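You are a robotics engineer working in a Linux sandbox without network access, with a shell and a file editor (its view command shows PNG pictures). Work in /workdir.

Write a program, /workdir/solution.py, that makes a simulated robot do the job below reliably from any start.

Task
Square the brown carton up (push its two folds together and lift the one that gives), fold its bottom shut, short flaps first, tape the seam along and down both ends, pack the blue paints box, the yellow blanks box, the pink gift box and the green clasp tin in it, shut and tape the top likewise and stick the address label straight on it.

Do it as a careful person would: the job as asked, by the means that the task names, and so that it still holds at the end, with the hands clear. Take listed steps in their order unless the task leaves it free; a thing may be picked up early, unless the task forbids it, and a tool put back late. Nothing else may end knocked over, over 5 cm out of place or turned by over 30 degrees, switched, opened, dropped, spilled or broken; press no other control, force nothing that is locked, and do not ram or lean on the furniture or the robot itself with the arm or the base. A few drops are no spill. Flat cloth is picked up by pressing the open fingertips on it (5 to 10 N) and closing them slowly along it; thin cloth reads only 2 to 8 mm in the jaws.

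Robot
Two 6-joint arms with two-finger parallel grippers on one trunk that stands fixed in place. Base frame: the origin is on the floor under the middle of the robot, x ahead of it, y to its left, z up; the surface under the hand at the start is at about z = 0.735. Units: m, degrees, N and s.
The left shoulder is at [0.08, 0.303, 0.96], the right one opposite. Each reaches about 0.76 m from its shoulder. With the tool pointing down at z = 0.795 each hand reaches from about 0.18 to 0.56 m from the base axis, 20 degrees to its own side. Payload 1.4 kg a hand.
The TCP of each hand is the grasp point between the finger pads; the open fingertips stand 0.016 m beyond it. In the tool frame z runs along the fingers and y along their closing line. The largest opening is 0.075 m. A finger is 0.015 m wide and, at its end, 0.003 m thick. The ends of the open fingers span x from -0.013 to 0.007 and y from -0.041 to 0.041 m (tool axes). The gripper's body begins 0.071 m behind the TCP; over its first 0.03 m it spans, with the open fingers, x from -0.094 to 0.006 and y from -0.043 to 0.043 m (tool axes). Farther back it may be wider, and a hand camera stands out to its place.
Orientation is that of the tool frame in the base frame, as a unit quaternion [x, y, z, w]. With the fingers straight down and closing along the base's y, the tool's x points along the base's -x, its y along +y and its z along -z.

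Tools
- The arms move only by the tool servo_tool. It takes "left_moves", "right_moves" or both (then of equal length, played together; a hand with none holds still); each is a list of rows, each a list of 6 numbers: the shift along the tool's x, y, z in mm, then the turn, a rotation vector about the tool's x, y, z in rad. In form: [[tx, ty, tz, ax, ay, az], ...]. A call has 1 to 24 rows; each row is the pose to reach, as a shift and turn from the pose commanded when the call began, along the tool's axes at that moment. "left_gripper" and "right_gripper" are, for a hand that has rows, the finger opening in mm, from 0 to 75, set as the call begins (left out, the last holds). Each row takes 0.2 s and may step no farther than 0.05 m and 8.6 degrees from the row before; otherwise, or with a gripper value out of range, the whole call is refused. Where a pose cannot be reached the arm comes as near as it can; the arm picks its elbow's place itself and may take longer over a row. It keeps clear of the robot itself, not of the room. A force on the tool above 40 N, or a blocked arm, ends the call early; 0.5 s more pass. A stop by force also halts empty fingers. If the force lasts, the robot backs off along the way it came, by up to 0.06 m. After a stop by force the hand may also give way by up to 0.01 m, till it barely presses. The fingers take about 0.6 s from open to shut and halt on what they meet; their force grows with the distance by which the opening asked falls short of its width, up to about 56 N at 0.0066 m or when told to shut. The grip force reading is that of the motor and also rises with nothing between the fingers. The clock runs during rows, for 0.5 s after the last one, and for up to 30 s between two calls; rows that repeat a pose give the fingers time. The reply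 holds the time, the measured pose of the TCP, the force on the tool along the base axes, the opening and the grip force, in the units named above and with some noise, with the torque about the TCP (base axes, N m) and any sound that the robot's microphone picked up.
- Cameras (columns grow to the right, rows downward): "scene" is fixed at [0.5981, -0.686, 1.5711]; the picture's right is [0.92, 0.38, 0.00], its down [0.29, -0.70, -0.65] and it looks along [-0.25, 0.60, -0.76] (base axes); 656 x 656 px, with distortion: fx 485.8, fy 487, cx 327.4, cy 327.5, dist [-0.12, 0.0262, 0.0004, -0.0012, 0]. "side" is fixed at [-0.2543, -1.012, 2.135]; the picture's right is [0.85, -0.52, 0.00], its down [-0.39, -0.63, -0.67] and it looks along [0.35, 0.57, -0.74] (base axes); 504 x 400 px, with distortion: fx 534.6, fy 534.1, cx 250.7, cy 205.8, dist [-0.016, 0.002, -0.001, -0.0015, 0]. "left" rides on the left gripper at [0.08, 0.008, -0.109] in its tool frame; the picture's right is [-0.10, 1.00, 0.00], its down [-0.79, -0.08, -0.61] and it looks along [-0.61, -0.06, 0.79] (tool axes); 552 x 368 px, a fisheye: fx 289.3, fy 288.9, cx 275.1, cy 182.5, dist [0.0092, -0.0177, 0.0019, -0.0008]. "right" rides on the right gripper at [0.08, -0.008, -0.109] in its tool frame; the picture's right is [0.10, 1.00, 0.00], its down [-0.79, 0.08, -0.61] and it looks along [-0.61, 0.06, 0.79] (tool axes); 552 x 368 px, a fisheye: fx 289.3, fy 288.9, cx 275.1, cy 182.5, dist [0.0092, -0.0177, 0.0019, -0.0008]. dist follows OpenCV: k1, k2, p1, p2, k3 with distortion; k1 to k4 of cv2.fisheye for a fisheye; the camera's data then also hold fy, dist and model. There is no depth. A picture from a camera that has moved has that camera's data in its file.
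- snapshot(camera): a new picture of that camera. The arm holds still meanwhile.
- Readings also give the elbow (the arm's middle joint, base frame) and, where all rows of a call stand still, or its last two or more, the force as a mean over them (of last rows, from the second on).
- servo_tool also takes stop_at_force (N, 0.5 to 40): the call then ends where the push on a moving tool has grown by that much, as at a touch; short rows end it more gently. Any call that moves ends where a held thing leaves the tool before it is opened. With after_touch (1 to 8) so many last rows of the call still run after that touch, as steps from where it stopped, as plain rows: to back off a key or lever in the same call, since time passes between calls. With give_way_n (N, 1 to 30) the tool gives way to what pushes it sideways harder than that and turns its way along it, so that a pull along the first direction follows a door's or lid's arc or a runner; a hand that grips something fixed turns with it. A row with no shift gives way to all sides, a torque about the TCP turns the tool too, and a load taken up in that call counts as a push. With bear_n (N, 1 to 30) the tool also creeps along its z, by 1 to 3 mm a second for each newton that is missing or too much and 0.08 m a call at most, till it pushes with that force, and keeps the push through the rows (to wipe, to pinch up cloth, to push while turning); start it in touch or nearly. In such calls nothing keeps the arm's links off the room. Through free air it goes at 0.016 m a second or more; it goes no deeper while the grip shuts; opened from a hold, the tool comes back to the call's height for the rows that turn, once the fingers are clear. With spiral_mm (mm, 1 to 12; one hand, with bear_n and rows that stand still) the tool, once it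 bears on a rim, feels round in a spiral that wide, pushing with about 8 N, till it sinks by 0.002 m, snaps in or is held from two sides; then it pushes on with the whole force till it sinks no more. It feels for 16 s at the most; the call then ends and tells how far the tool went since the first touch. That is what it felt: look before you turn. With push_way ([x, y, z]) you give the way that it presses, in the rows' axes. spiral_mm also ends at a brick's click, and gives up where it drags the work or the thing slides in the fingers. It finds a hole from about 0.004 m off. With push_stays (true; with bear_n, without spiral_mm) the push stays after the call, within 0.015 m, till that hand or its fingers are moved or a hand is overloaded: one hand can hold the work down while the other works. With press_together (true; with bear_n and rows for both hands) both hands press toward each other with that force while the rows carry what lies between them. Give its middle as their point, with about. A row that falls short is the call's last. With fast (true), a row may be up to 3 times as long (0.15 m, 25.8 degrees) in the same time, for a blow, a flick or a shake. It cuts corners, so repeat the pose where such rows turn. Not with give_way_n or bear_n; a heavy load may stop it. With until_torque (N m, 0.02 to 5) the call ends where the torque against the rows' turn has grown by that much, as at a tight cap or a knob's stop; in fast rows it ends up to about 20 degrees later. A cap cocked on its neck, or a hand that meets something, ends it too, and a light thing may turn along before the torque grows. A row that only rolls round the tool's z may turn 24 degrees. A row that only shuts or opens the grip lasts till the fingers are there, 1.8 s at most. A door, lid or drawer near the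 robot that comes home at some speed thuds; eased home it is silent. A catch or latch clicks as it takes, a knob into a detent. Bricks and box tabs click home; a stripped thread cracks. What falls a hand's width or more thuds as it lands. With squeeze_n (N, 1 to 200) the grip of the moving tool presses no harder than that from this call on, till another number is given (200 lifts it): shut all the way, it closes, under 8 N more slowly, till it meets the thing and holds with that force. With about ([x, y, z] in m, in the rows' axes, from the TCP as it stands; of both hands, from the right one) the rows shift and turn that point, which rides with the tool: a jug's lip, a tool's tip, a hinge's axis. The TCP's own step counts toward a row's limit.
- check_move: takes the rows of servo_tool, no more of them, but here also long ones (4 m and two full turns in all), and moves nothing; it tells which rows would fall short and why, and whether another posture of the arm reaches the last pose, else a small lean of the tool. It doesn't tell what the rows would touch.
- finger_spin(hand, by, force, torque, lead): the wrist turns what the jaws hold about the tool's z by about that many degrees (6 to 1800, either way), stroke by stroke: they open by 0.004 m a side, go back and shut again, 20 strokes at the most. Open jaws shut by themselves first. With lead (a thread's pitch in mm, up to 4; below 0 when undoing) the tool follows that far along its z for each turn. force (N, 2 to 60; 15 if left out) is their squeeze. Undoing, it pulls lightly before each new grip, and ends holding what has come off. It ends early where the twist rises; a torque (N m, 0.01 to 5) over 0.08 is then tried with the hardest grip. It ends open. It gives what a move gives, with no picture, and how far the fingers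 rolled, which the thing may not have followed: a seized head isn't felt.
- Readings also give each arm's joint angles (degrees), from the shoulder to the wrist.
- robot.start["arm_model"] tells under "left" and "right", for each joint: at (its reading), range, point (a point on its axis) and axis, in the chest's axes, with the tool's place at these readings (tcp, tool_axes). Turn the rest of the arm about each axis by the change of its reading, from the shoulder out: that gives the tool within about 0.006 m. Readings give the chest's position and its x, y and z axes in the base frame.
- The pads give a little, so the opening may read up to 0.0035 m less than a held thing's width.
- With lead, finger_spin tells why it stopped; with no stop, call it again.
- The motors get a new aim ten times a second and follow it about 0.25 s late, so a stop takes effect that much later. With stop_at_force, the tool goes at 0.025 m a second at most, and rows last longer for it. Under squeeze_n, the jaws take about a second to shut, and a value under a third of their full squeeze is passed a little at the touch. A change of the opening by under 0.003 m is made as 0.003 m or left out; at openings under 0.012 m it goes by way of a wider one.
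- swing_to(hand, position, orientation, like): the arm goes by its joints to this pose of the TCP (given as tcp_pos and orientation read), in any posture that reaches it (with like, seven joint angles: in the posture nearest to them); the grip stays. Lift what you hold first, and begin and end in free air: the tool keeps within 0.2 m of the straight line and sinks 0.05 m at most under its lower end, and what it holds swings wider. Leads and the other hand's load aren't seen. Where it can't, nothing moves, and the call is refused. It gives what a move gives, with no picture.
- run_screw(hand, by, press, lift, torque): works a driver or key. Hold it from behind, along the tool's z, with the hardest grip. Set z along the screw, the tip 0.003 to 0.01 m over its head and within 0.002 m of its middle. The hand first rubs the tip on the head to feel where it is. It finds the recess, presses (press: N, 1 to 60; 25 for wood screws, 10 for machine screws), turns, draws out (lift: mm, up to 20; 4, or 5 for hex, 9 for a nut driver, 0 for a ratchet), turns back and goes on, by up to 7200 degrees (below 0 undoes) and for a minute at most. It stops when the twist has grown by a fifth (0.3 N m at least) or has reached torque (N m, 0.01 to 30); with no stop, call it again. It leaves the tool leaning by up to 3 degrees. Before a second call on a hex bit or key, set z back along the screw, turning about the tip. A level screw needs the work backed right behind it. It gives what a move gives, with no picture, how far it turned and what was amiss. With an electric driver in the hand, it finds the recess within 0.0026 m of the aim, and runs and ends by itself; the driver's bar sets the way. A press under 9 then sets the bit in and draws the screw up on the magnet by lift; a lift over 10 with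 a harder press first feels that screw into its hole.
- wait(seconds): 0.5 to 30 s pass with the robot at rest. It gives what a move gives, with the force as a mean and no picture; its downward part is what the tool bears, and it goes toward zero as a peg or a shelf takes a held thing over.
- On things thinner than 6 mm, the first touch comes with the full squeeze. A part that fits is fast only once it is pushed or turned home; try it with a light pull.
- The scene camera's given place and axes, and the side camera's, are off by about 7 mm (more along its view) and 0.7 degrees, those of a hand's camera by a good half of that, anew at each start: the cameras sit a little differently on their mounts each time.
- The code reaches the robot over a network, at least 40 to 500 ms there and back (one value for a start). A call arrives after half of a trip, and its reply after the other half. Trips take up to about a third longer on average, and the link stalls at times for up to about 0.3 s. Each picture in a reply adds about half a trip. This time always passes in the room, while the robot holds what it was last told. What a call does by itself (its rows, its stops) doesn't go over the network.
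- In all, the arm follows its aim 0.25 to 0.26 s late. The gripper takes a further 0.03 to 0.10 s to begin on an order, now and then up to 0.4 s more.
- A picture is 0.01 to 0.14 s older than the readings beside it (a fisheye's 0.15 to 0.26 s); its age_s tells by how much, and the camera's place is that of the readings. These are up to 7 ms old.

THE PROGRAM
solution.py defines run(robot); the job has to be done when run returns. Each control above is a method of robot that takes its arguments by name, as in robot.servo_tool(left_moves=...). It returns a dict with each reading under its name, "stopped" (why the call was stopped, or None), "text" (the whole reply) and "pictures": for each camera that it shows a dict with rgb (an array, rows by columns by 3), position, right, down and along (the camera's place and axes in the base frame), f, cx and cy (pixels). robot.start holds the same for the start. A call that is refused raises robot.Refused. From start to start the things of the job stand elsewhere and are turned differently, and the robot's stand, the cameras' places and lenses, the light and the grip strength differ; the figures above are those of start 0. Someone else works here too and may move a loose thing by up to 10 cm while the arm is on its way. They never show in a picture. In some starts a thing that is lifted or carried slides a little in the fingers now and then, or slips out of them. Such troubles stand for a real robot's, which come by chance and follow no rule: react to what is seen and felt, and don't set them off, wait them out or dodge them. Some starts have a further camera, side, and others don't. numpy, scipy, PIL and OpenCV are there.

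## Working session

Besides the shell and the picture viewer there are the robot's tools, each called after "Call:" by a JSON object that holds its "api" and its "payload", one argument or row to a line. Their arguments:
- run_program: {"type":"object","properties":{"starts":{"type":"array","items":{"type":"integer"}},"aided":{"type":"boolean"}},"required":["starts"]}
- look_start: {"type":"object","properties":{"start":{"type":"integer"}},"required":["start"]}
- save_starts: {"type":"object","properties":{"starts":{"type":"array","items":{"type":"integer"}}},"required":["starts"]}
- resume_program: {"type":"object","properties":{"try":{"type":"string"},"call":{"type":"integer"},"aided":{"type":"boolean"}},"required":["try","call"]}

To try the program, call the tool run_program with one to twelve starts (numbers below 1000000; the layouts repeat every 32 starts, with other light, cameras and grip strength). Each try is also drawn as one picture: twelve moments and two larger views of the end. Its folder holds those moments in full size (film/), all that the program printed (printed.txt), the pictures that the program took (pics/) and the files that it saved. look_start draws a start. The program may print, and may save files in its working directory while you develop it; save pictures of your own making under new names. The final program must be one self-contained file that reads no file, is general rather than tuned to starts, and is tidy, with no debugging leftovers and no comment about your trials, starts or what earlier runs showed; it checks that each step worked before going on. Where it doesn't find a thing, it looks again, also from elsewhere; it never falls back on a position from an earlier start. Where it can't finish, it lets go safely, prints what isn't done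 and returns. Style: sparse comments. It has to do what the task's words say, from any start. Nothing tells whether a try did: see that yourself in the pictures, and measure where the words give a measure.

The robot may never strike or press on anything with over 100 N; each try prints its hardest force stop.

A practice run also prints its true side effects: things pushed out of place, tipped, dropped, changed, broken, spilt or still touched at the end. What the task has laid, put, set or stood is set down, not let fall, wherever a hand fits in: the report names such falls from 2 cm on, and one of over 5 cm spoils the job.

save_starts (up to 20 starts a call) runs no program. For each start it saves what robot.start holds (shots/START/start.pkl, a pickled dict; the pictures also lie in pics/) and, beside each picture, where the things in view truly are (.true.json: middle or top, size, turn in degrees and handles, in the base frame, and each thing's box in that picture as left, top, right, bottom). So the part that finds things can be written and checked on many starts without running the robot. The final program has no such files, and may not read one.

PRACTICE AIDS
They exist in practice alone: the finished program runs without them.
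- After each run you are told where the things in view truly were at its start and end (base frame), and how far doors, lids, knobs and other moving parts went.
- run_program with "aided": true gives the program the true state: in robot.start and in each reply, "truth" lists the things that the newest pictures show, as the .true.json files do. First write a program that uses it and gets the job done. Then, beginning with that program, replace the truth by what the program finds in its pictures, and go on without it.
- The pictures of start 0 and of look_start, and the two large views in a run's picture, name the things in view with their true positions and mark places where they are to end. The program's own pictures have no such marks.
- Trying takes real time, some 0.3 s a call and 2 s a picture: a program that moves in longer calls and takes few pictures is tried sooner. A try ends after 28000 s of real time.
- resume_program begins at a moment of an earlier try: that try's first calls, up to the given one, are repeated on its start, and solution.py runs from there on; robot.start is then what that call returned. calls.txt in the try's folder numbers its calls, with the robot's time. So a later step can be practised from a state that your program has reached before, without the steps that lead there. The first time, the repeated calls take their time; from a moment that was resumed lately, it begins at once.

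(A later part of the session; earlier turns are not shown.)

```bash
cd /workdir; cat dev/see.py dev/things.py
```

```text
from rig import *

# Hue, its tolerance and the saturations at which a tint begins to count and counts fully, against the table's grey.
TINTS = {'card': (58, 13, 0.18, 0.31), 'tape': (62, 12, 0.48, 0.66), 'roll': (58, 16, 0.07, 0.2), 'red': (11, 13, 0.12, 0.3), 'pink': (-14, 13, 0.08, 0.2),
         'yellow': (81, 9, 0.2, 0.4), 'green': (140, 15, 0.23, 0.36), 'blue': (212, 25, 0.06, 0.14)}


def ramp(x, low, high):
    return np.clip((x - low) / (high - low), 0, 1)


def units(v):
    return v / (np.linalg.norm(v, axis=-1, keepdims=True) + 1e-12)


def grid(xs, ys, z=0.0):
    return np.stack(np.broadcast_arrays(np.asarray(xs)[:, None], np.asarray(ys)[None], z), -1).astype(float)


def sample(image, uv):
    places = np.asarray(uv, np.float32).reshape(-1, 2)
    padded = np.resize(places, (len(places) // 1000 + 1, 1000, 2))
    values = cv2.remap(image, padded, None, cv2.INTER_LINEAR, borderMode=cv2.BORDER_REPLICATE)
    return values.reshape(-1, *image.shape[2:])[:len(places)].reshape(uv.shape[:-1] + image.shape[2:])


def behind(eye, P, balls):
    """Which of the points these spheres hide from the eye."""
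    centres, hidden = balls[:, :3] - eye, [np.zeros(0, bool)]
    for first in range(0, len(P), 4000):
        rays = P[first:first + 4000] - eye
        along = units(rays) @ centres.T
        reached = np.clip(along, 0, np.linalg.norm(rays, axis=1, keepdims=True))
        hidden.append(((centres ** 2).sum(1) + reached * (reached - 2 * along) < balls[:, 3] ** 2).any(1))
    return np.concatenate(hidden)


class Picture(View):
    """A view with its colours told against the table's, and the spheres of the robot that may hide things in it."""

    def __init__(self, data, T, blind, cast=None):
        super().__init__(data)
        self.T, self.blind, self.maps = T, blind, {}
        smooth = cv2.GaussianBlur(self.rgb.astype(np.float32), (0, 0), 0.7) + 4
        chroma, grey = -np.diff(np.log(smooth), axis=2), smooth.mean(2)
        table = grid(np.linspace(0.3, 0.75, 40), np.linspace(-0.55, 0.5, 80), TABLE).reshape(-1, 3)
        uv = self.pixel(table[self.shows(table)])
        tints, greys = sample(chroma, uv), sample(grey, uv)
        self.cast = vec(0.03, 0.03) if cast is None else cast
        for radius in (0.16, 0.08, 0.05, 0.035, 0.035) if cast is None else (0.035,):
            plain = (np.abs(tints - self.cast).max(1) < radius) & (greys > 70)
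            if cast is None and plain.any():
                self.cast = np.median(tints[plain], 0)
        self.grey = grey / (np.median(greys[plain]) if plain.sum() > 20 else 160)
        self.chroma = chroma - self.cast.astype(np.float32)
        self.colour = np.dstack([grey, -2 * np.diff(smooth, axis=2)])

    def tint(self, name):
        if name not in self.maps:
            a, b = self.chroma[..., 0], self.chroma[..., 1]
            strength = np.hypot(a, b)
            if name in TINTS:
                hue, off, low, high = TINTS[name]
                match = ramp(np.abs(wrap(np.degrees(np.arctan2(b, a)) - hue)), off + 4, off - 4) * ramp(strength, low, high)
                match *= ramp(self.grey, 0.15, 0.3)
            else:
                low, high = {'white': (0.7, 1.35), 'dark': (0.7, 0.5), 'table': (0.4, 0.6)}[name]
                match = ramp(self.grey, low, high) * ramp(strength, *{'table': (0.1, 0.05)}.get(name, (0.35, 0.2)))
            self.maps[name] = match.astype(np.float32)
        return self.maps[name]

    def shows(self, P):
        eye, uv = self.T[:3, 3], self.pixel(P)
        framed = (units(P - eye) @ self.T[:3, 2] > 0.3) & (uv > 3).all(1) & (uv < (self.w - 4, self.h - 4)).all(1)
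        return framed & ~behind(eye, P, self.blind)


def polygon(corners, size=16):
    return np.array(list(corners) + [corners[-1]] * (size - len(corners)), float)


def prism(tint, rim, low, high):
    rim = np.asarray(rim, float)
    sides = [[(*a, low), (*b, low), (*b, high), (*a, high)] for a, b in zip(rim, np.roll(rim, -1, 0))]
    return [(tint, face) for face in sides + [[(*p, z) for p in rim] for z in (low, high)]]


def oblong(x0, x1, y0, y1):
    return [(x0, y0), (x1, y0), (x1, y1), (x0, y1)]


def circle(x, y, r):
    return [(x + 1.013 * r * np.cos(a), y + 1.013 * r * np.sin(a)) for a in np.arange(16) * np.pi / 8]


def planar(x, z=TABLE):
    return frame((x[0], x[1], z), rz(x[2]))


class Shape:
    """Convex faces with their tints; corners(x) places them by parameters that begin with x, y and yaw."""

    def __init__(self, faces, corners=None):
        size = max(len(face) for _, face in faces)
        self.tints = np.array([tint for tint, _ in faces])
        self.faces = np.array([polygon(face, size) for _, face in faces])
        self.corners = corners or (lambda x: at(planar(x), self.faces))

    def posed(self, pose):
        return Shape(list(zip(self.tints, self.faces)), lambda x: at(pose(x), self.faces))


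class Outline:
    """Points on those edges of a shape that a picture should show."""

    def __init__(self, pic, shape, x, gap=4):
        self.pic, faces, eye = pic, shape.corners(x), pic.T[:3, 3]
        edges = np.roll(faces, -1, 1) - faces
        middles, normals = faces.mean(1), units(np.cross(edges[:, 0], edges[:, 1]))
        inward = np.cross(normals[:, None], edges)
        pitch = np.linalg.norm(middles.mean(0) - eye) / pic.f[0]
        lengths = np.linalg.norm(edges, axis=2)
        counts = np.ceil(lengths / max(gap * pitch, lengths.sum() / 900)).astype(int).ravel()
        index = np.repeat(np.arange(counts.size), counts)
        share = ((np.arange(len(index)) - (np.cumsum(counts) - counts)[index] + 0.5) / counts[index])[:, None]
        f, k = np.divmod(index, faces.shape[1])
        P = faces[f, k] + share * edges[f, k]
        out = units(np.cross(edges[f, k], P - eye))
        out *= np.sign((out * (P - middles[f])).sum(1, keepdims=True)) * np.linalg.norm(P - eye, axis=1, keepdims=True) / pic.f[0]

        def first(Q):
            depth = ((middles - eye) * normals).sum(1) / ((Q - eye) @ normals.T + 1e-12)
            hits = eye + depth.T[..., None] * (Q - eye)
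            within = (hits @ inward.transpose(0, 2, 1) - (faces * inward).sum(2)[:, None] > -1e-12).all(2).T
            depth = np.where(within & (depth > 0), depth, np.inf)
            return np.where(depth.min(1) < np.inf, depth.argmin(1), -1), depth.min(1)

        (inner, _), (outer, depth) = first(P - 1.5 * out), first(P + 1.5 * out)
        alike = (outer >= 0) & (shape.tints[outer] == shape.tints[f])
        bent = np.abs((normals[outer] * normals[f]).sum(1)) < 0.8
        keep = (inner == f) & (depth > 0.985) & (~alike | bent)
        self.whole = (keep & ~alike).sum()
        keep &= pic.shows(P) & pic.shows(P + 3 * out)
        self.f, self.k, self.share, self.alike = f[keep], k[keep], share[keep], alike[keep]
        self.tints, self.P = shape.tints[self.f], P[keep]
        self.uv = pic.pixel(self.P)
        along = pic.pixel(self.P + 1e-3 * units(edges[f, k][keep])) - self.uv
        self.normal = units(along[:, ::-1] * (1, -1))
        self.normal *= np.sign(((pic.pixel(self.P + out[keep]) - self.uv) * self.normal).sum(1, keepdims=True))

    def pixels(self, faces):
        a, b = faces[self.f, self.k], faces[self.f, (self.k + 1) % faces.shape[1]]
        return self.pic.pixel(a + self.share * (b - a))

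    def evidence(self, uv):
        found = np.zeros(uv.shape[:-1], np.float32)
        for tint in set(self.tints):
            found[self.tints == tint] = sample(self.pic.tint(tint), uv[self.tints == tint])
        return found

    def measure(self, reach):
        """How many pixels outside each point the picture's edge lies, and whether one was found."""
        steps = np.arange(-reach - 2.5, reach + 2.6, 0.5)
        line = self.uv[:, None] + self.normal[:, None] * steps[:, None]
        colour, tint = sample(self.pic.colour, line), self.evidence(line)
        before, after = colour[:, 2:-8] + colour[:, 4:-6], colour[:, 6:-4] + colour[:, 8:-2]
        step = np.linalg.norm(before - after, axis=2)
        contrast = step / np.maximum(before[..., 0], after[..., 0]).clip(120)
        gate = tint[:, :-10] * np.where(self.alike[:, None], tint[:, 10:], 1 - 0.75 * tint[:, 10:])
        peak = (step > np.roll(step, 1, 1)) & (step >= np.roll(step, -1, 1))
        peak[:, [0, -1]] = False
        steps = steps[5:-5]
        score = peak * gate * np.minimum(contrast, 0.25) * (1 - 0.4 * (steps / reach) ** 2)
        i, best = np.arange(len(line)), score.argmax(1).clip(1, len(steps) - 2)
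        a, b, c = (step[i, best + d] for d in (-1, 0, 1))
        offset = steps[best] + np.clip(0.25 * (a - c) / np.minimum(a - 2 * b + c, -1e-6), -0.25, 0.25)
        return offset, (score[i, best] > 0.045) & (~self.alike | (reach < 4))


def seek(pics, shape, x, shift, turns):
    """The best of all shifts and these turns of a shape, by its tint inside its outline and the lack of it outside."""
    moves = grid(*[np.linspace(-shift, shift, 1 + 2 * min(9, int(shift / 0.004 + 1)))] * 2).reshape(-1, 3)
    best = (-np.inf, x)
    for yaw in turns:
        trial, score = np.r_[x[:2], x[2] + yaw, x[3:]], np.zeros(len(moves))
        for pic in pics:
            edge = Outline(pic, shape, trial)
            if len(edge.P):
                spacing = max(1.0, shift / 18 * pic.f[0] / np.linalg.norm(edge.P.mean(0) - pic.T[:3, 3]))
                uv = pic.pixel(edge.P[:, None] + moves)
                for d in (1.3 * spacing, 3 * spacing + 1):
                    across = d * edge.normal[:, None]
                    score += (edge.evidence(uv - across) - edge.evidence(uv + across))[~edge.alike].sum(0)
        best = max(best, (score.max(), np.r_[trial[:2] + moves[score.argmax(), :2], trial[2:]]), key=lambda b: b[0])
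    return best[1]


def likeness(pic, shape, x):
    """How much of a shape's outline has its tint inside and not outside."""
    edge = Outline(pic, shape, x)
    inside, outside = (edge.evidence(edge.uv + d * edge.normal)[~edge.alike] for d in (-2, 3))
    return (inside - outside - 0.35).sum()


class Fit:
    """A shape's parameters drawn onto the edges in pictures; support is the share of its outline that they bear out."""

    def __init__(self, pics, shape, x, spread, reaches=(6, 4, 3, 2.5), prior=None):
        x, spread = np.array(x, float), np.array(spread, float)
        prior, free = x.copy() if prior is None else prior, np.nonzero(spread)[0]
        for reach in reaches:
            nudged = [shape.corners(x + 1e-3 * spread[i] * (np.arange(len(x)) == i)) for i in free]
            parts, whole = [], 1
            for pic in pics:
                edge = Outline(pic, shape, x)
                slopes = np.array([((edge.pixels(c) - edge.uv) * edge.normal).sum(1) * 1e3 for c in nudged]).T
                parts.append((slopes, *edge.measure(reach), ~edge.alike))
                whole += edge.whole
            slopes, offset, found, rim = (np.concatenate(p) for p in zip(*parts))
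            step, lag = np.zeros(len(free)), (prior - x)[free] / spread[free]
            for scale in np.geomspace(reach, max(0.6, reach / 5), 8):
                weight = 0.5 * found / (1 + ((offset - slopes @ step) / scale) ** 2)
                self.sureness = slopes.T * weight @ slopes
                step = np.linalg.solve(self.sureness + np.eye(len(free)), slopes.T * weight @ offset + lag)
            x[free] += step * spread[free]
        self.x, self.sureness = x, self.sureness / np.outer(spread[free], spread[free])
        self.count = int((found & rim & (np.abs(offset - slopes @ step) < 1.5)).sum())
        self.support, self.shown = self.count / max(rim.sum(), 12), rim.sum() / whole
from see import *

HALF_LONG, HALF_SHORT, FLAP, CARD = 0.11, 0.075, 0.076, 0.0035
GOODS = {'blue': (0.095, 0.045, 0.038), 'yellow': (0.085, 0.05, 0.034), 'pink': (0.07, 0.05, 0.028), 'green': (0.047, 0.047, 0.034)}
LABEL_HIGH = 0.075
OPEN, SHUT = (0, 0, 0, 0), (90, 90, 90, 90)


def flat_faces():
    """The carton lying flat: the fold that gives at -y, the bottom flaps at -x."""
    def face(x0, x1, y0, y1):
        return 'card', [(x, y, np.interp(y, (0.035, 0.185), (0.0128, 0.007))) for x, y in oblong(x0, x1, y0, y1)]

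    faces = [face(-0.051, 0.051, -0.185, 0.035), face(-0.047, 0.047, 0.035, 0.185)]
    for s in (-1, 1):
        faces += [face(s * 0.051, s * 0.127, -0.182, 0.032), face(s * 0.047, s * 0.123, 0.038, 0.182)]
    return faces


def carton_faces(shear, upper, lower):
    """Walls and flaps about the walls' middle; the flaps' angles count inward and are those at +x, -x, +y and -y."""
    across, faces = rz(-shear)[:, 1] * HALF_SHORT, []
    ends = ((1, -1), (1, 1)), ((-1, 1), (-1, -1)), ((1, 1), (-1, 1)), ((-1, -1), (1, -1))
    for pair, high, above, below in zip(ends, (0.047, 0.047, 0.051, 0.051), upper, lower):
        a, b = (vec(i * HALF_LONG, 0, 0) + j * across for i, j in pair)
        along = unit(b - a)
        out = vec(along[1], -along[0], 0)
        a, b = a + (out - along) * CARD / 2, b + (out + along) * CARD / 2
        faces.append([a - high * UP, b - high * UP, b + high * UP, a + high * UP])
        for way, angle in ((UP, np.radians(above)), (-UP, np.radians(below))):
            p, q = a + 0.004 * along + high * way, b - 0.004 * along + high * way
            flap = (FLAP + CARD / 2 * np.sin(angle)) * (np.cos(angle) * way - np.sin(angle) * out)
            faces.append([p, q, q + flap, p + flap])
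    return np.array(faces)


def carton_shape(pose, lower):
    """The carton by x, y, yaw, shear and the angles of its upper flaps; pose gives its frame from them."""
    return Shape([('card', face) for face in carton_faces(0, OPEN, lower)], lambda x: at(pose(x), carton_faces(x[3], x[4:], lower)))


def carton_bulk(B, upper, lower):
    boxes = [(B, (0.112, 0.077, 0.053))]
    for k, face in enumerate(at(B, carton_faces(0, upper, lower))):
        if k % 3:
            along, out = face[1] - face[0], face[3] - face[0]
            R = np.column_stack([unit(along), unit(out), unit(np.cross(along, out))])
            boxes.append((frame(face.mean(0), R), (np.linalg.norm(along) / 2, FLAP / 2, CARD / 2)))
    return boxes


def tube(x):
    """The frame of the carton that lies where the flat one lay and has been raised to a shear."""
    middle = rx(-x[3]) @ vec(0, 0, HALF_SHORT) + (0, HALF_SHORT, CARD / 2)
    return planar(x) @ frame(middle, np.array([(0, 0, 1), (1, 0, 0), (0, 1, 0)]))


def goods_faces(tint):
    long, wide, high = GOODS[tint]
    return prism(tint, circle(0, 0, long / 2) if long == wide else oblong(-long / 2, long / 2, -wide / 2, wide / 2), 0, high)


SHAPES = {tint: Shape(goods_faces(tint)) for tint in GOODS}
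SHAPES['flat'] = Shape(flat_faces())
SHAPES['gun'] = Shape(prism('red', oblong(-0.189, -0.06, -0.0374, -0.0174), 0.016, 0.043) + prism('roll', circle(0, 0, 0.0535), 0.006, 0.054)
                      + [('red', [(*p, 0.0545) for p in circle(0, 0, 0.036)])])
SHAPES['label'] = Shape([('white', [(*p, LABEL_HIGH) for p in oblong(-0.057, 0.057, -0.038, 0.038)])]
                        + prism('dark', oblong(-0.024, 0.084, -0.059, 0.059), 0, 0.0726))

# The room that each thing takes, as boxes (middle, half sizes) in its own frame.
BULK = {tint: [((0, 0, size[2] / 2), np.divide(size, 2))] for tint, size in GOODS.items()}
BULK['flat'] = [((0, 0, 0.006), (0.127, 0.185, 0.007))]
BULK['gun'] = [((-0.124, -0.027, 0.023), (0.066, 0.012, 0.022)), ((0, 0, 0.029), (0.05, 0.05, 0.029)),
               ((0.078, -0.025, 0.029), (0.04, 0.046, 0.029))]
BULK['label'] = [((0.03, 0, 0.038), (0.056, 0.06, 0.038)), ((0, 0, 0.07), (0.057, 0.038, 0.007))]


def bulk_of(name, x):
    return [(planar(x) @ frame(middle), half) for middle, half in BULK[name]]
```

```bash
cd /workdir; cat dev/rig.py dev/kin.py
```

```text
from kin import *
import contextlib
import re
from scipy.spatial.distance import cdist
from harness import say  #dbg

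TABLE = 0.735
DRAG, DRAG_PER_LOAD = vec(0.4, 0.34, 0.05, 0.8, 0.85, 0.8), vec(0.05, 0.15, 0.22, 0.33, 0.4, 0.3)
SAG, SAG_PER_LOAD = vec(0, 0.06, 0.1, -0.06, 0.09, 0), vec(0, -0.03, -0.06, 0.05, -0.46, 0)
STIFF = np.radians(vec(80, 80, 80, 10, 10, 10))
MOST_GIVE = 0.092
ERROR_MEAN = np.r_[np.zeros(6), 0.25, 0.15, 0.1, 0.5, 0.5, 1.0, np.zeros(2), np.zeros(5), np.zeros(6)]
ERROR_SPREAD = np.r_[1.0, 1.5, 1.5, 3, 2, 4, 0.15, 0.12, 0.1, 0.35, 0.3, 0.6, 0.8, 0.5, 7, 6, 3, 0.5, 1.0, 4, 4, 4, 0.35, 0.35, 0.35]
MM_DEG = np.r_[[1e-3] * 3, [np.pi / 180] * 3]
FREE_LOW = np.maximum(LOW + 6, (-100, -50, 35, -90, -90, -120))
TIP, UP, NONE = vec(-0.003, 0, 0.016), vec(0, 0, 1), vec(0, 0, 0)


def tip(p, R, point=TIP):
    """The tool pose that has this point of the hand at p."""
    return frame(vec(*p) - R @ vec(*point), R)


def up(T, height):
    return shifted(T, height * UP)


class Failure(Exception):
    pass


def hand_balls(width):
    """The hand as spheres (x, y, z, radius) in the tool frame."""
    balls = [(x, y * (width / 2 + 0.0015 + 0.0125 * t), 0.014 - 0.087 * t, 0.002 + 0.0125 * t)
             for t in (0, 0.15, 0.33, 0.55, 0.8) for y in (-1, 1)
             for x in np.linspace(0.005 - 0.012 * t, -0.011 - 0.068 * t, 2 + int(3 * t))]
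    balls += [(x, y, -0.088, 0.019) for x in (-0.077, -0.044, -0.011) for y in (-0.033, 0, 0.033)]
    balls += [(-0.044, 0, z, 0.038) for z in (-0.13, -0.165, -0.2)]
    return np.array(balls + [(0.085, 0, -0.115, 0.022), (0.045, 0, -0.125, 0.015), (0.015, 0, -0.13, 0.015)])


def placed(T, balls):
    return np.c_[at(T, balls[:, :3]), balls[:, 3]]


def arm_gap(a, b):
    """The gap between two arms' spheres, less what the robot keeps free by itself."""
    return (cdist(a[:, :3], b[:, :3]) - a[:, 3:] - b[:, 3]).min() - 0.02


def box_gaps(points, frames, halves):
    d = np.abs((points - frames[:, None, :3, 3]) @ frames[:, :3, :3]) - halves[:, None]
    return (np.linalg.norm(np.maximum(d, 0), axis=2) + np.minimum(d.max(2), 0)).min(0)


def stacked(boxes):
    return [np.array(part) for part in zip(*boxes)]


def clearance(boxes, balls):
    return (box_gaps(balls[:, :3], *stacked(boxes)) - balls[:, 3]).min()


def filling(boxes):
    """Spheres that fill these boxes."""
    balls = []
    for T, half in boxes:
        r = np.clip(min(half), 0.016, 0.03)
        spans = [np.linspace(-h, h, 1 + int(np.ceil(h / 0.8 / r))) for h in np.maximum(np.subtract(half, 0.75 * r), 0)]
        points = at(T, np.stack(np.meshgrid(*spans), -1).reshape(-1, 3))
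        balls.append(np.c_[points, np.full(len(points), r)])
    return np.vstack(balls)


class Space(dict):
    """What the arms keep clear of: for each name, boxes as (frame, half sizes)."""

    def boxes(self, without=()):
        trunk = [(frame((0, 0, 0.75)), (0.12, 0.42, 0.21)), (frame((0, 0, 1.2)), (0.05, 0.06, 0.4))]
        trunk += [(frame((0.06, y, z)), half) for y in (-0.3, 0.3) for z, half in ((0.815, (0.1, 0.11, 0.04)), (1, (0.05, 0.05, 0.05)))]
        return trunk + [box for name, group in self.items() if name not in without for box in group]

    def ruler(self, without=(), table=TABLE):
        frames, halves = stacked(self.boxes(without))
        return lambda balls: (np.minimum(box_gaps(balls[:, :3], frames, halves), balls[:, 2] - table) - balls[:, 3]).min()


class Arm:
    """An arm's commanded pose and a model of where its hand truly is.

    error holds joint offsets, backlash, wrist droop, the base's misplacement and the camera's.
    """

    held, hold, weight, heavy, cargo, astray = None, None, 0.0, NONE, np.zeros((0, 4)), False

    def __init__(self, name, side, reading):
        self.name, self.side = name, side
        self.error = ERROR_MEAN.copy()
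        self.contact = TIP
        self.note(reading)
        self.rebase()

    def rebase(self, astray=False):
        self.way, self.push, self.astray = np.zeros(6), NONE, astray
        self.sent, self.aim = self.read, self.link(self.motor, self.way)

    def note(self, r):
        self.read = frame(r[self.name + '_tcp_pos'], Rot.from_quat(r[self.name + '_orientation']).as_matrix())
        self.motor = joints_of(self.side, r[self.name + '_joint angles'])
        self.width, self.joints = r[self.name + '_grip_width'], r[self.name + '_joint angles']
        self.force = vec(*r[self.name + '_ft_force'])  #dbg

    def droop(self, q, e):
        _, P, A = forward(self.side, q)
        heavy = at(forward(self.side, q)[0], (-0.044, 0, -0.11))
        load = np.cross(heavy - P[3:5], (0, 0, -1))
        return np.r_[0, 0, 0, e[12:14] * np.tanh((load * A[3:5]).sum(1) / 0.02), 0]

    def stand(self, e):
        B = frame((0.06, 0.3 * self.side, 0.96))
        return B @ twist(np.r_[e[14:19], 0] * MM_DEG) @ inv(B)

    def link(self, motor, way, e=None):
        e = self.error if e is None else e
        return motor + e[:6] - e[6:12] * way + self.droop(motor, e)

    def hand(self, motor, way, e=None):
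        e = self.error if e is None else e
        return self.stand(e) @ forward(self.side, self.link(motor, way, e))[0]

    @property
    def pose(self):
        return self.hand(self.motor, self.way)

    @property
    def goal(self):
        return self.stand(self.error) @ forward(self.side, self.aim)[0]

    @property
    def touch(self):
        return at(self.pose, self.contact)

    @property
    def lag(self):
        return self.touch - at(self.goal, self.contact)

    def angles(self, T):
        """The link angles for a pose; where the wrist's range ends, the upper joints keep the point of contact in place."""
        T = inv(self.stand(self.error)) @ T
        q, low, high = inverse(self.side, T)[0], LOW + 1.5 + self.error[:6], HIGH - 1.5 + self.error[:6]
        for _ in range(3 * np.any((q < low) | (q > high))):
            q = np.clip(q, low, high)
            J, miss = self.lever(q)[:, :3], at(T, self.contact) - at(forward(self.side, q)[0], self.contact)
            q[:3] += np.degrees(np.linalg.solve(J.T @ J + 1e-3 * np.eye(3), J.T @ miss))
        return np.clip(q, low, high)

    def room(self, T):
        q, room = inverse(self.side, inv(self.stand(self.error)) @ T)
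        q = q - self.error[:6]
        return min(room + 3, (q - LOW).min() - 1.5, (HIGH - q).min() - 1.5, inverse(self.side, forward(self.side, q)[0])[1] + 3)

    def within(self, T, margin=3):
        """The pose, leaned about the fingertips as little as it takes to be in reach."""
        end = at(T, TIP)
        across = rz(heading(end - (0.06, 0.3 * self.side, 0))) @ vec(0, -1, 0)
        for lean in [0] + [k * s for k in range(3, 64, 3) for s in (1, -1)]:
            S = tip(end, turn(across, lean) @ T[:3, :3])
            if self.room(S) >= margin:
                return S
        return T

    def shape(self, width=None):
        """A function that gives the arm from its elbow on, with what it carries, as spheres for given link angles."""
        hand, stand = np.vstack([hand_balls(self.width if width is None else width), self.cargo]), self.stand(self.error)
        share = np.linspace(0, 1, 6)[:, None]

        def balls(q):
            T, P, _ = forward(self.side, q)
            bend = P[2] - 0.06 * (rz(q[0]) @ ry(q[1] + q[2]))[:, 0]
            links = np.vstack([P[2], bend + (P[3] - bend) * share, (P[3] + P[4]) / 2])
            return placed(stand, np.vstack([placed(T, hand), np.c_[links, np.full(8, 0.036)]]))
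        return balls

    def balls(self, T=None, width=None):
        return self.shape(width)(self.aim if T is None else self.angles(T))

    def lever(self, q, point=None):
        return jacobian(self.side, q, at(forward(self.side, q)[0], self.contact if point is None else point))[:3]

    def burden(self, q):
        """By how many degrees friction holds each joint back, and by how many its load does."""
        T, P, A = forward(self.side, q)
        middles = [(P[1] + P[2]) / 2, (P[2] + P[3]) / 2, (P[3] + P[4]) / 2, at(T, (-0.044, 0, -0.1))]
        own = sum(np.cross(p - P, (0, 0, -w)) * (np.arange(6) <= last)[:, None]
                  for p, w, last in zip(middles, (12.8, 9.8, 3.9, 7.8), (1, 2, 3, 5)))
        own = (own * A).sum(1)
        carried = -self.lever(q, self.heavy)[2] * self.weight
        total = own + carried - self.push @ self.lever(q)
        return DRAG + DRAG_PER_LOAD * np.abs(total), SAG + SAG_PER_LOAD * own - carried / STIFF

    @property
    def pressing(self):
        """The force that the hand puts on what it touches, reckoned from how far the joints are held back."""
        drag, sag = self.burden(self.motor)
        torque = (inverse(self.side, self.sent)[0] - self.motor - sag - drag * self.way) * STIFF
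        weight = 1 / (drag * STIFF + 0.15)
        return np.linalg.lstsq(self.lever(self.motor).T * weight[:, None], torque * weight, rcond=None)[0]

    def order(self, q, push=None, extra=0):
        """The pose to command so that the links come to q against friction and backlash, and push with that force."""
        self.push = self.push if push is None else push
        self.way = np.clip(self.way + (q - self.aim) / 0.25, -1, 1)
        self.aim = q
        e = self.error
        drag, sag = self.burden(q)
        motor = q - e[:6] - self.droop(q - e[:6], e) + (e[6:12] + drag) * self.way + sag + extra
        give = self.lever(q).T @ self.push / STIFF
        motor += give * min(1, MOST_GIVE / (np.linalg.norm(self.lever(q, NONE) @ np.radians(give)) + 1e-9))
        return forward(self.side, np.clip(motor, LOW - 1, HIGH + 1))[0]


def strides(knots, pace, n=None):
    """Joint angles at even steps along these knots, with a rest at each so that no corner is cut."""
    lengths = np.array([np.max(np.abs(b - a) / vec(0.7, 0.7, 0.8, 1, 1, 1.1)) for a, b in zip(knots, knots[1:])]) + 1e-6
    counts = np.ceil(lengths / pace).astype(int)
    while counts.sum() + len(counts) - 1 < (n or 0):
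        counts[np.argmax(lengths / counts)] += 1
    return [a + (b - a) * k / m for a, b, m in zip(knots, knots[1:], counts) for k in range(m + 1)][1:]


class Rig:
    def __init__(self, robot):
        self.robot, self.space, self.heard = robot, Space(), ''
        self.L, self.R = Arm('left', 1, robot.start), Arm('right', -1, robot.start)
        self.arms = (self.L, self.R)

    def call(self, name, **args):
        r = getattr(self.robot, name)(**args)
        if 'left_tcp_pos' in r:
            for arm in self.arms:
                arm.note(r)
        return r

    def other(self, arm):
        return self.R if arm is self.L else self.L

    def send(self, orders, jaws=None, patience=4, **options):
        """Play commanded poses, given for each arm in lists of equal length; jaws gives openings."""
        rows = {arm: [arm.sent] for arm in orders}
        for poses in zip(*orders.values()):
            ends = [(rows[arm][-1], T) for arm, T in zip(orders, poses)]
            n = 1 + int(max(np.max(np.divide(apart(*pair), (0.047, 8.2))) for pair in ends))
            for arm, pair in zip(orders, ends):
                rows[arm] += [blend(*pair, (k + 1) / n) for k in range(n)]
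        total = len(rows[arm]) - 1
        done = int(np.ceil(total / np.ceil(total / 24)))
        args = {arm.name + '_gripper': min(75.0, 1000.0 * width) for arm, width in (jaws or {}).items() if arm in rows}
        for arm in rows:
            steps = inv(arm.sent) @ np.array(rows[arm][1:done + 1])
            args[arm.name + '_moves'] = np.c_[steps[:, :3, 3] * 1000, rotvec(steps[:, :3, :3])].tolist()
        r = self.call('servo_tool', **args, **options)
        self.heard += ' '.join(re.findall('heard: (.*)', r['text']))
        if r['stopped']:
            say('STOP', r['stopped'])  #dbg
            for arm in self.arms:
                arm.rebase(astray=True)
            raise Failure(r['stopped'].split(';')[0].split(': ')[-1])
        short = re.search(r'(\w+) hand out of reach\D*(\d+).*?short by ([\d.]+) m and ([\d.]+) deg', r['text'])
        done, miss = (int(short[2]), vec(short[3], short[4])) if short else (done, 0)
        for arm, (*_, before, last) in ((arm, rows[arm][:done + 1]) for arm in rows):
            arm.sent = last
            if short and short[1] == arm.name:
                arm.sent, arm.astray = blend(last, before, min(1, np.mean(miss / np.add(apart(last, before), 1e-6)))), True
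        if np.any(miss > vec(0.03, 15)) or not patience:
            for arm in rows:
                arm.aim = arm.link(arm.motor, arm.way)
            raise Failure(f'the {short[1]} arm is in the way of the robot')
        if done < total:
            self.send({arm: rows[arm][done + 1:] for arm in rows}, patience=patience - bool(short), **options)

    def move(self, paths, step=0.03, swing=6.0, push=None, rows=1, **options):
        """Take the hands through true poses along straight lines, in step with each other."""
        paths = {arm: np.reshape(path, (-1, 4, 4)) for arm, path in paths.items()}
        dense = {arm: [arm.goal] for arm in paths}
        for i in range(max(map(len, paths.values()))):
            ends = {arm: (dense[arm][-1], path[min(i, len(path) - 1)]) for arm, path in paths.items()}
            n = max(rows, 1 + int(max(np.max(np.divide(apart(*ends[arm]), (step, swing))) for arm in paths) - 1e-6))
            for arm in paths:
                dense[arm] += [blend(*ends[arm], (k + 1) / n) for k in range(n)]
        for arm in paths:
            if min(arm.room(T) for T in dense[arm][1:]) < -10:
                raise Failure(f'the {arm.name} hand cannot reach there')
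        orders = {}
        for arm in paths:
            forces = np.linspace(arm.push, (push or {}).get(arm, arm.push), len(dense[arm]))
            orders[arm] = [arm.order(arm.angles(T), F) for T, F in zip(dense[arm][1:], forces[1:])]
        self.send(orders, **options)

    def route(self, arm, end, balls, other):
        """Link angles from where the arm is to end that keep clear of things and of the other arm's spheres."""
        ruler, chance = self.space.ruler(), np.random.default_rng(0)
        ends = [balls(arm.aim), balls(end)]
        gaps = [min(ruler(b), arm_gap(b, other)) for b in ends]

        def clear(q):
            b = balls(q)
            away = [np.linalg.norm(b[0, :3] - e[0, :3]) for e in ends]
            need = min(0.028, *(g + 0.15 * d - 0.002 for g, d in zip(gaps, away)))
            return ruler(b) > need and arm_gap(b, other) > need

        def free(a, b):
            return clear(b) and all(map(clear, chance.permutation(strides([a, b], 2.5))))

        def nearest(tree, q):
            return min(tree, key=lambda branch: np.abs(branch[-1] - q).sum())

        trees, knots = ([[arm.aim]], [[end]]), [arm.aim, end] if free(arm.aim, end) else None
        for k in range(2500):
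            if knots:
                break
            spread = min(15 + k / 10, 45) * vec(0.7, 0.8, 1, 1, 0.8, 0.8)
            q = arm.aim + (end - arm.aim) * chance.uniform(-0.1, 1.1) + spread * (chance.normal(size=6) - (0, 0.6, 0.4, 0, 0, 0))
            q = np.clip(q, FREE_LOW, HIGH - 6)
            branch = nearest(trees[k % 2], q)
            q = branch[-1] + (q - branch[-1]) * min(1, chance.uniform(5, 30) / np.abs(q - branch[-1]).max())
            if free(branch[-1], q):
                trees[k % 2].append(branch + [q])
                across = nearest(trees[1 - k % 2], q)
                if free(q, across[-1]):
                    knots = (branch + [q] + across[::-1])[::1 - 2 * (k % 2)]
        for _ in range(40 if knots and len(knots) > 2 else 0):
            i, j = np.sort(chance.choice(len(knots) - 1, 2, replace=False))
            a, b = (knots[n] + (knots[n + 1] - knots[n]) * np.clip(chance.uniform(-0.5, 1.5), 0, 1) for n in (i, j))
            if free(a, b):
                knots = knots[:i + 1] + [a, b] + knots[j + 1:]
                knots = [q for q, last in zip(knots, [None] + knots) if last is None or np.abs(q - last).max() > 1e-6]
            if len(knots) == 2:
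                break
        return knots

    def align(self, arm):
        """After a stop, make the pose that the robot holds as commanded known again."""
        arm.astray = False
        with contextlib.suppress(self.robot.Refused):
            self.call('swing_to', hand=arm.name, position=arm.sent[:3, 3].tolist(), like=list(arm.joints),
                      orientation=Rot.from_matrix(arm.sent[:3, :3]).as_quat().tolist())

    def travel(self, goals, jaws=None, pace=7.0):
        """Take the hands to true poses by their joints, round what is in the way."""
        for arm in goals:
            arm.push = NONE
            if arm.astray:
                self.align(arm)
        ends = {arm: arm.angles(goals[arm]) if arm in goals else arm.aim for arm in self.arms}
        shapes = {arm: arm.shape(max(arm.width, (jaws or {}).get(arm, 0))) for arm in self.arms}
        if min(arm.room(T) for arm, T in goals.items()) < -10:
            raise Failure('a place is out of reach')
        for first, second in sorted((self.arms, self.arms[::-1]), key=lambda pair: -arm_gap(shapes[pair[0]](ends[pair[0]]), pair[1].balls())):
            knots = {arm: self.route(arm, ends[arm], shapes[arm], shapes[other](q))
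                     for arm, other, q in ((first, second, second.aim), (second, first, ends[first])) if arm in goals}
            if all(knots.values()):
                break
        else:
            raise Failure('there is no free way for the hands')
        n = max(len(strides(k, pace)) for k in knots.values())
        ways = {arm: strides(k, pace, n) for arm, k in knots.items()}
        if len(ways) == 1 or all(arm_gap(*map(lambda arm, q: shapes[arm](q), ways, qs)) > 0.028 for qs in zip(*ways.values())):
            self.send({arm: [arm.order(q) for q in way] for arm, way in ways.items()}, jaws)
        else:
            for arm, k in knots.items():
                self.send({arm: [arm.order(q) for q in strides(k, pace)]}, jaws)

    def settle(self, *arms, tolerance=0.003):
        """Let free hands come to rest, and nudge them once if they stand off their goals."""
        self.send({arm: [arm.sent] for arm in arms})
        orders = {}
        for arm in arms:
            if apart(arm.pose, arm.goal)[0] > tolerance:
                miss = np.clip(arm.aim - arm.link(arm.motor, arm.way), -1.5, 1.5)
                miss *= np.abs(miss) > vec(0.2, 0.2, 0.25, 0.4, 0.5, 1)
                extra = np.where(miss * arm.way > 0, miss, 0)
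                arm.way = np.where(miss == 0, arm.way, np.sign(miss))
                orders[arm] = [arm.order(arm.aim, extra=extra)] * 2
        if orders:
            self.send(orders)

    def grip(self, arm, width, squeeze=200, rows=2):
        self.send({arm: [arm.sent] * rows}, {arm: width}, squeeze_n=squeeze)
        return arm.width

    def bear(self, push, rows=2):
        """Change the forces with which the hands push where they are."""
        self.move({arm: arm.goal for arm in push}, push=push, rows=rows)
from geo import *

UPPER, FORE, CRANK, NECK = 0.264, 0.2522, 13.76, 0.074
WRIST = vec(-0.044, 0, -0.1664)
LOW, HIGH = vec(-140, -86, 4, -86, -86, -116), vec(140, 116, 173, 86, 86, 116)


def forward(side, q):
    """Tool pose and the six joint axes (point, direction) for the angles heading, shoulder, elbow, pitch, yaw, roll."""
    base = vec(0.06, 0.3 * side, 0.96)
    H = rz(q[0])
    n = H[:, 1]
    shoulder = base + 0.02 * H[:, 0]
    elbow = shoulder + UPPER * (H @ ry(q[1]))[:, 2]
    knuckle = elbow + FORE * (H @ ry(q[1] + q[2] - CRANK))[:, 2]
    N = H @ ry(q[1] + q[2] + q[3])
    wrist = knuckle + NECK * N[:, 2]
    R = N @ rx(-q[4]) @ rz(q[5])
    points = np.array([base, shoulder, elbow, knuckle, wrist, wrist])
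    axes = np.array([(0, 0, 1), n, n, n, -N[:, 0], R[:, 2]])
    return frame(wrist - R @ WRIST, R), points, axes


def inverse(side, T):
    """Joint angles for a tool pose and how many degrees they stay off their ends (negative: out of reach)."""
    w = at(T, WRIST) - vec(0.06, 0.3 * side, 0.96)
    h = heading(w)
    H = rz(h)
    R, w = H.T @ T[:3, :3], H.T @ w
    pitch = np.degrees(np.arctan2(R[0, 2], R[2, 2])) % 360
    pitch -= 360 * (pitch > 300)
    yaw = np.degrees(np.arcsin(np.clip(R[1, 2], -1, 1)))
    roll = np.degrees(np.arctan2(R[1, 0], R[1, 1]))
    a, b = w[0] - 0.02 - NECK * np.sin(np.radians(pitch)), w[2] - NECK * np.cos(np.radians(pitch))
    c = (a * a + b * b - UPPER ** 2 - FORE ** 2) / (2 * UPPER * FORE)
    bend = np.arccos(np.clip(c, -1, 0.985))
    shoulder = np.degrees(np.arctan2(a, b) - np.arctan2(FORE * np.sin(bend), UPPER + FORE * np.cos(bend)))
    elbow = np.degrees(bend) + CRANK
    q = vec(h, shoulder, elbow, pitch - shoulder - elbow, yaw, roll)
    room = min((q - LOW).min(), (HIGH - q).min(), (0.96 - c) * 150)
    return q, room


def joints_of(side, read):
    return vec(-side * read[0], read[1], read[3], read[4], side * (read[5] - 90), -side * read[6])


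def jacobian(side, q, point=None):
    T, P, A = forward(side, q)
    return np.hstack([np.cross(A, (T[:3, 3] if point is None else point) - P), A]).T
```

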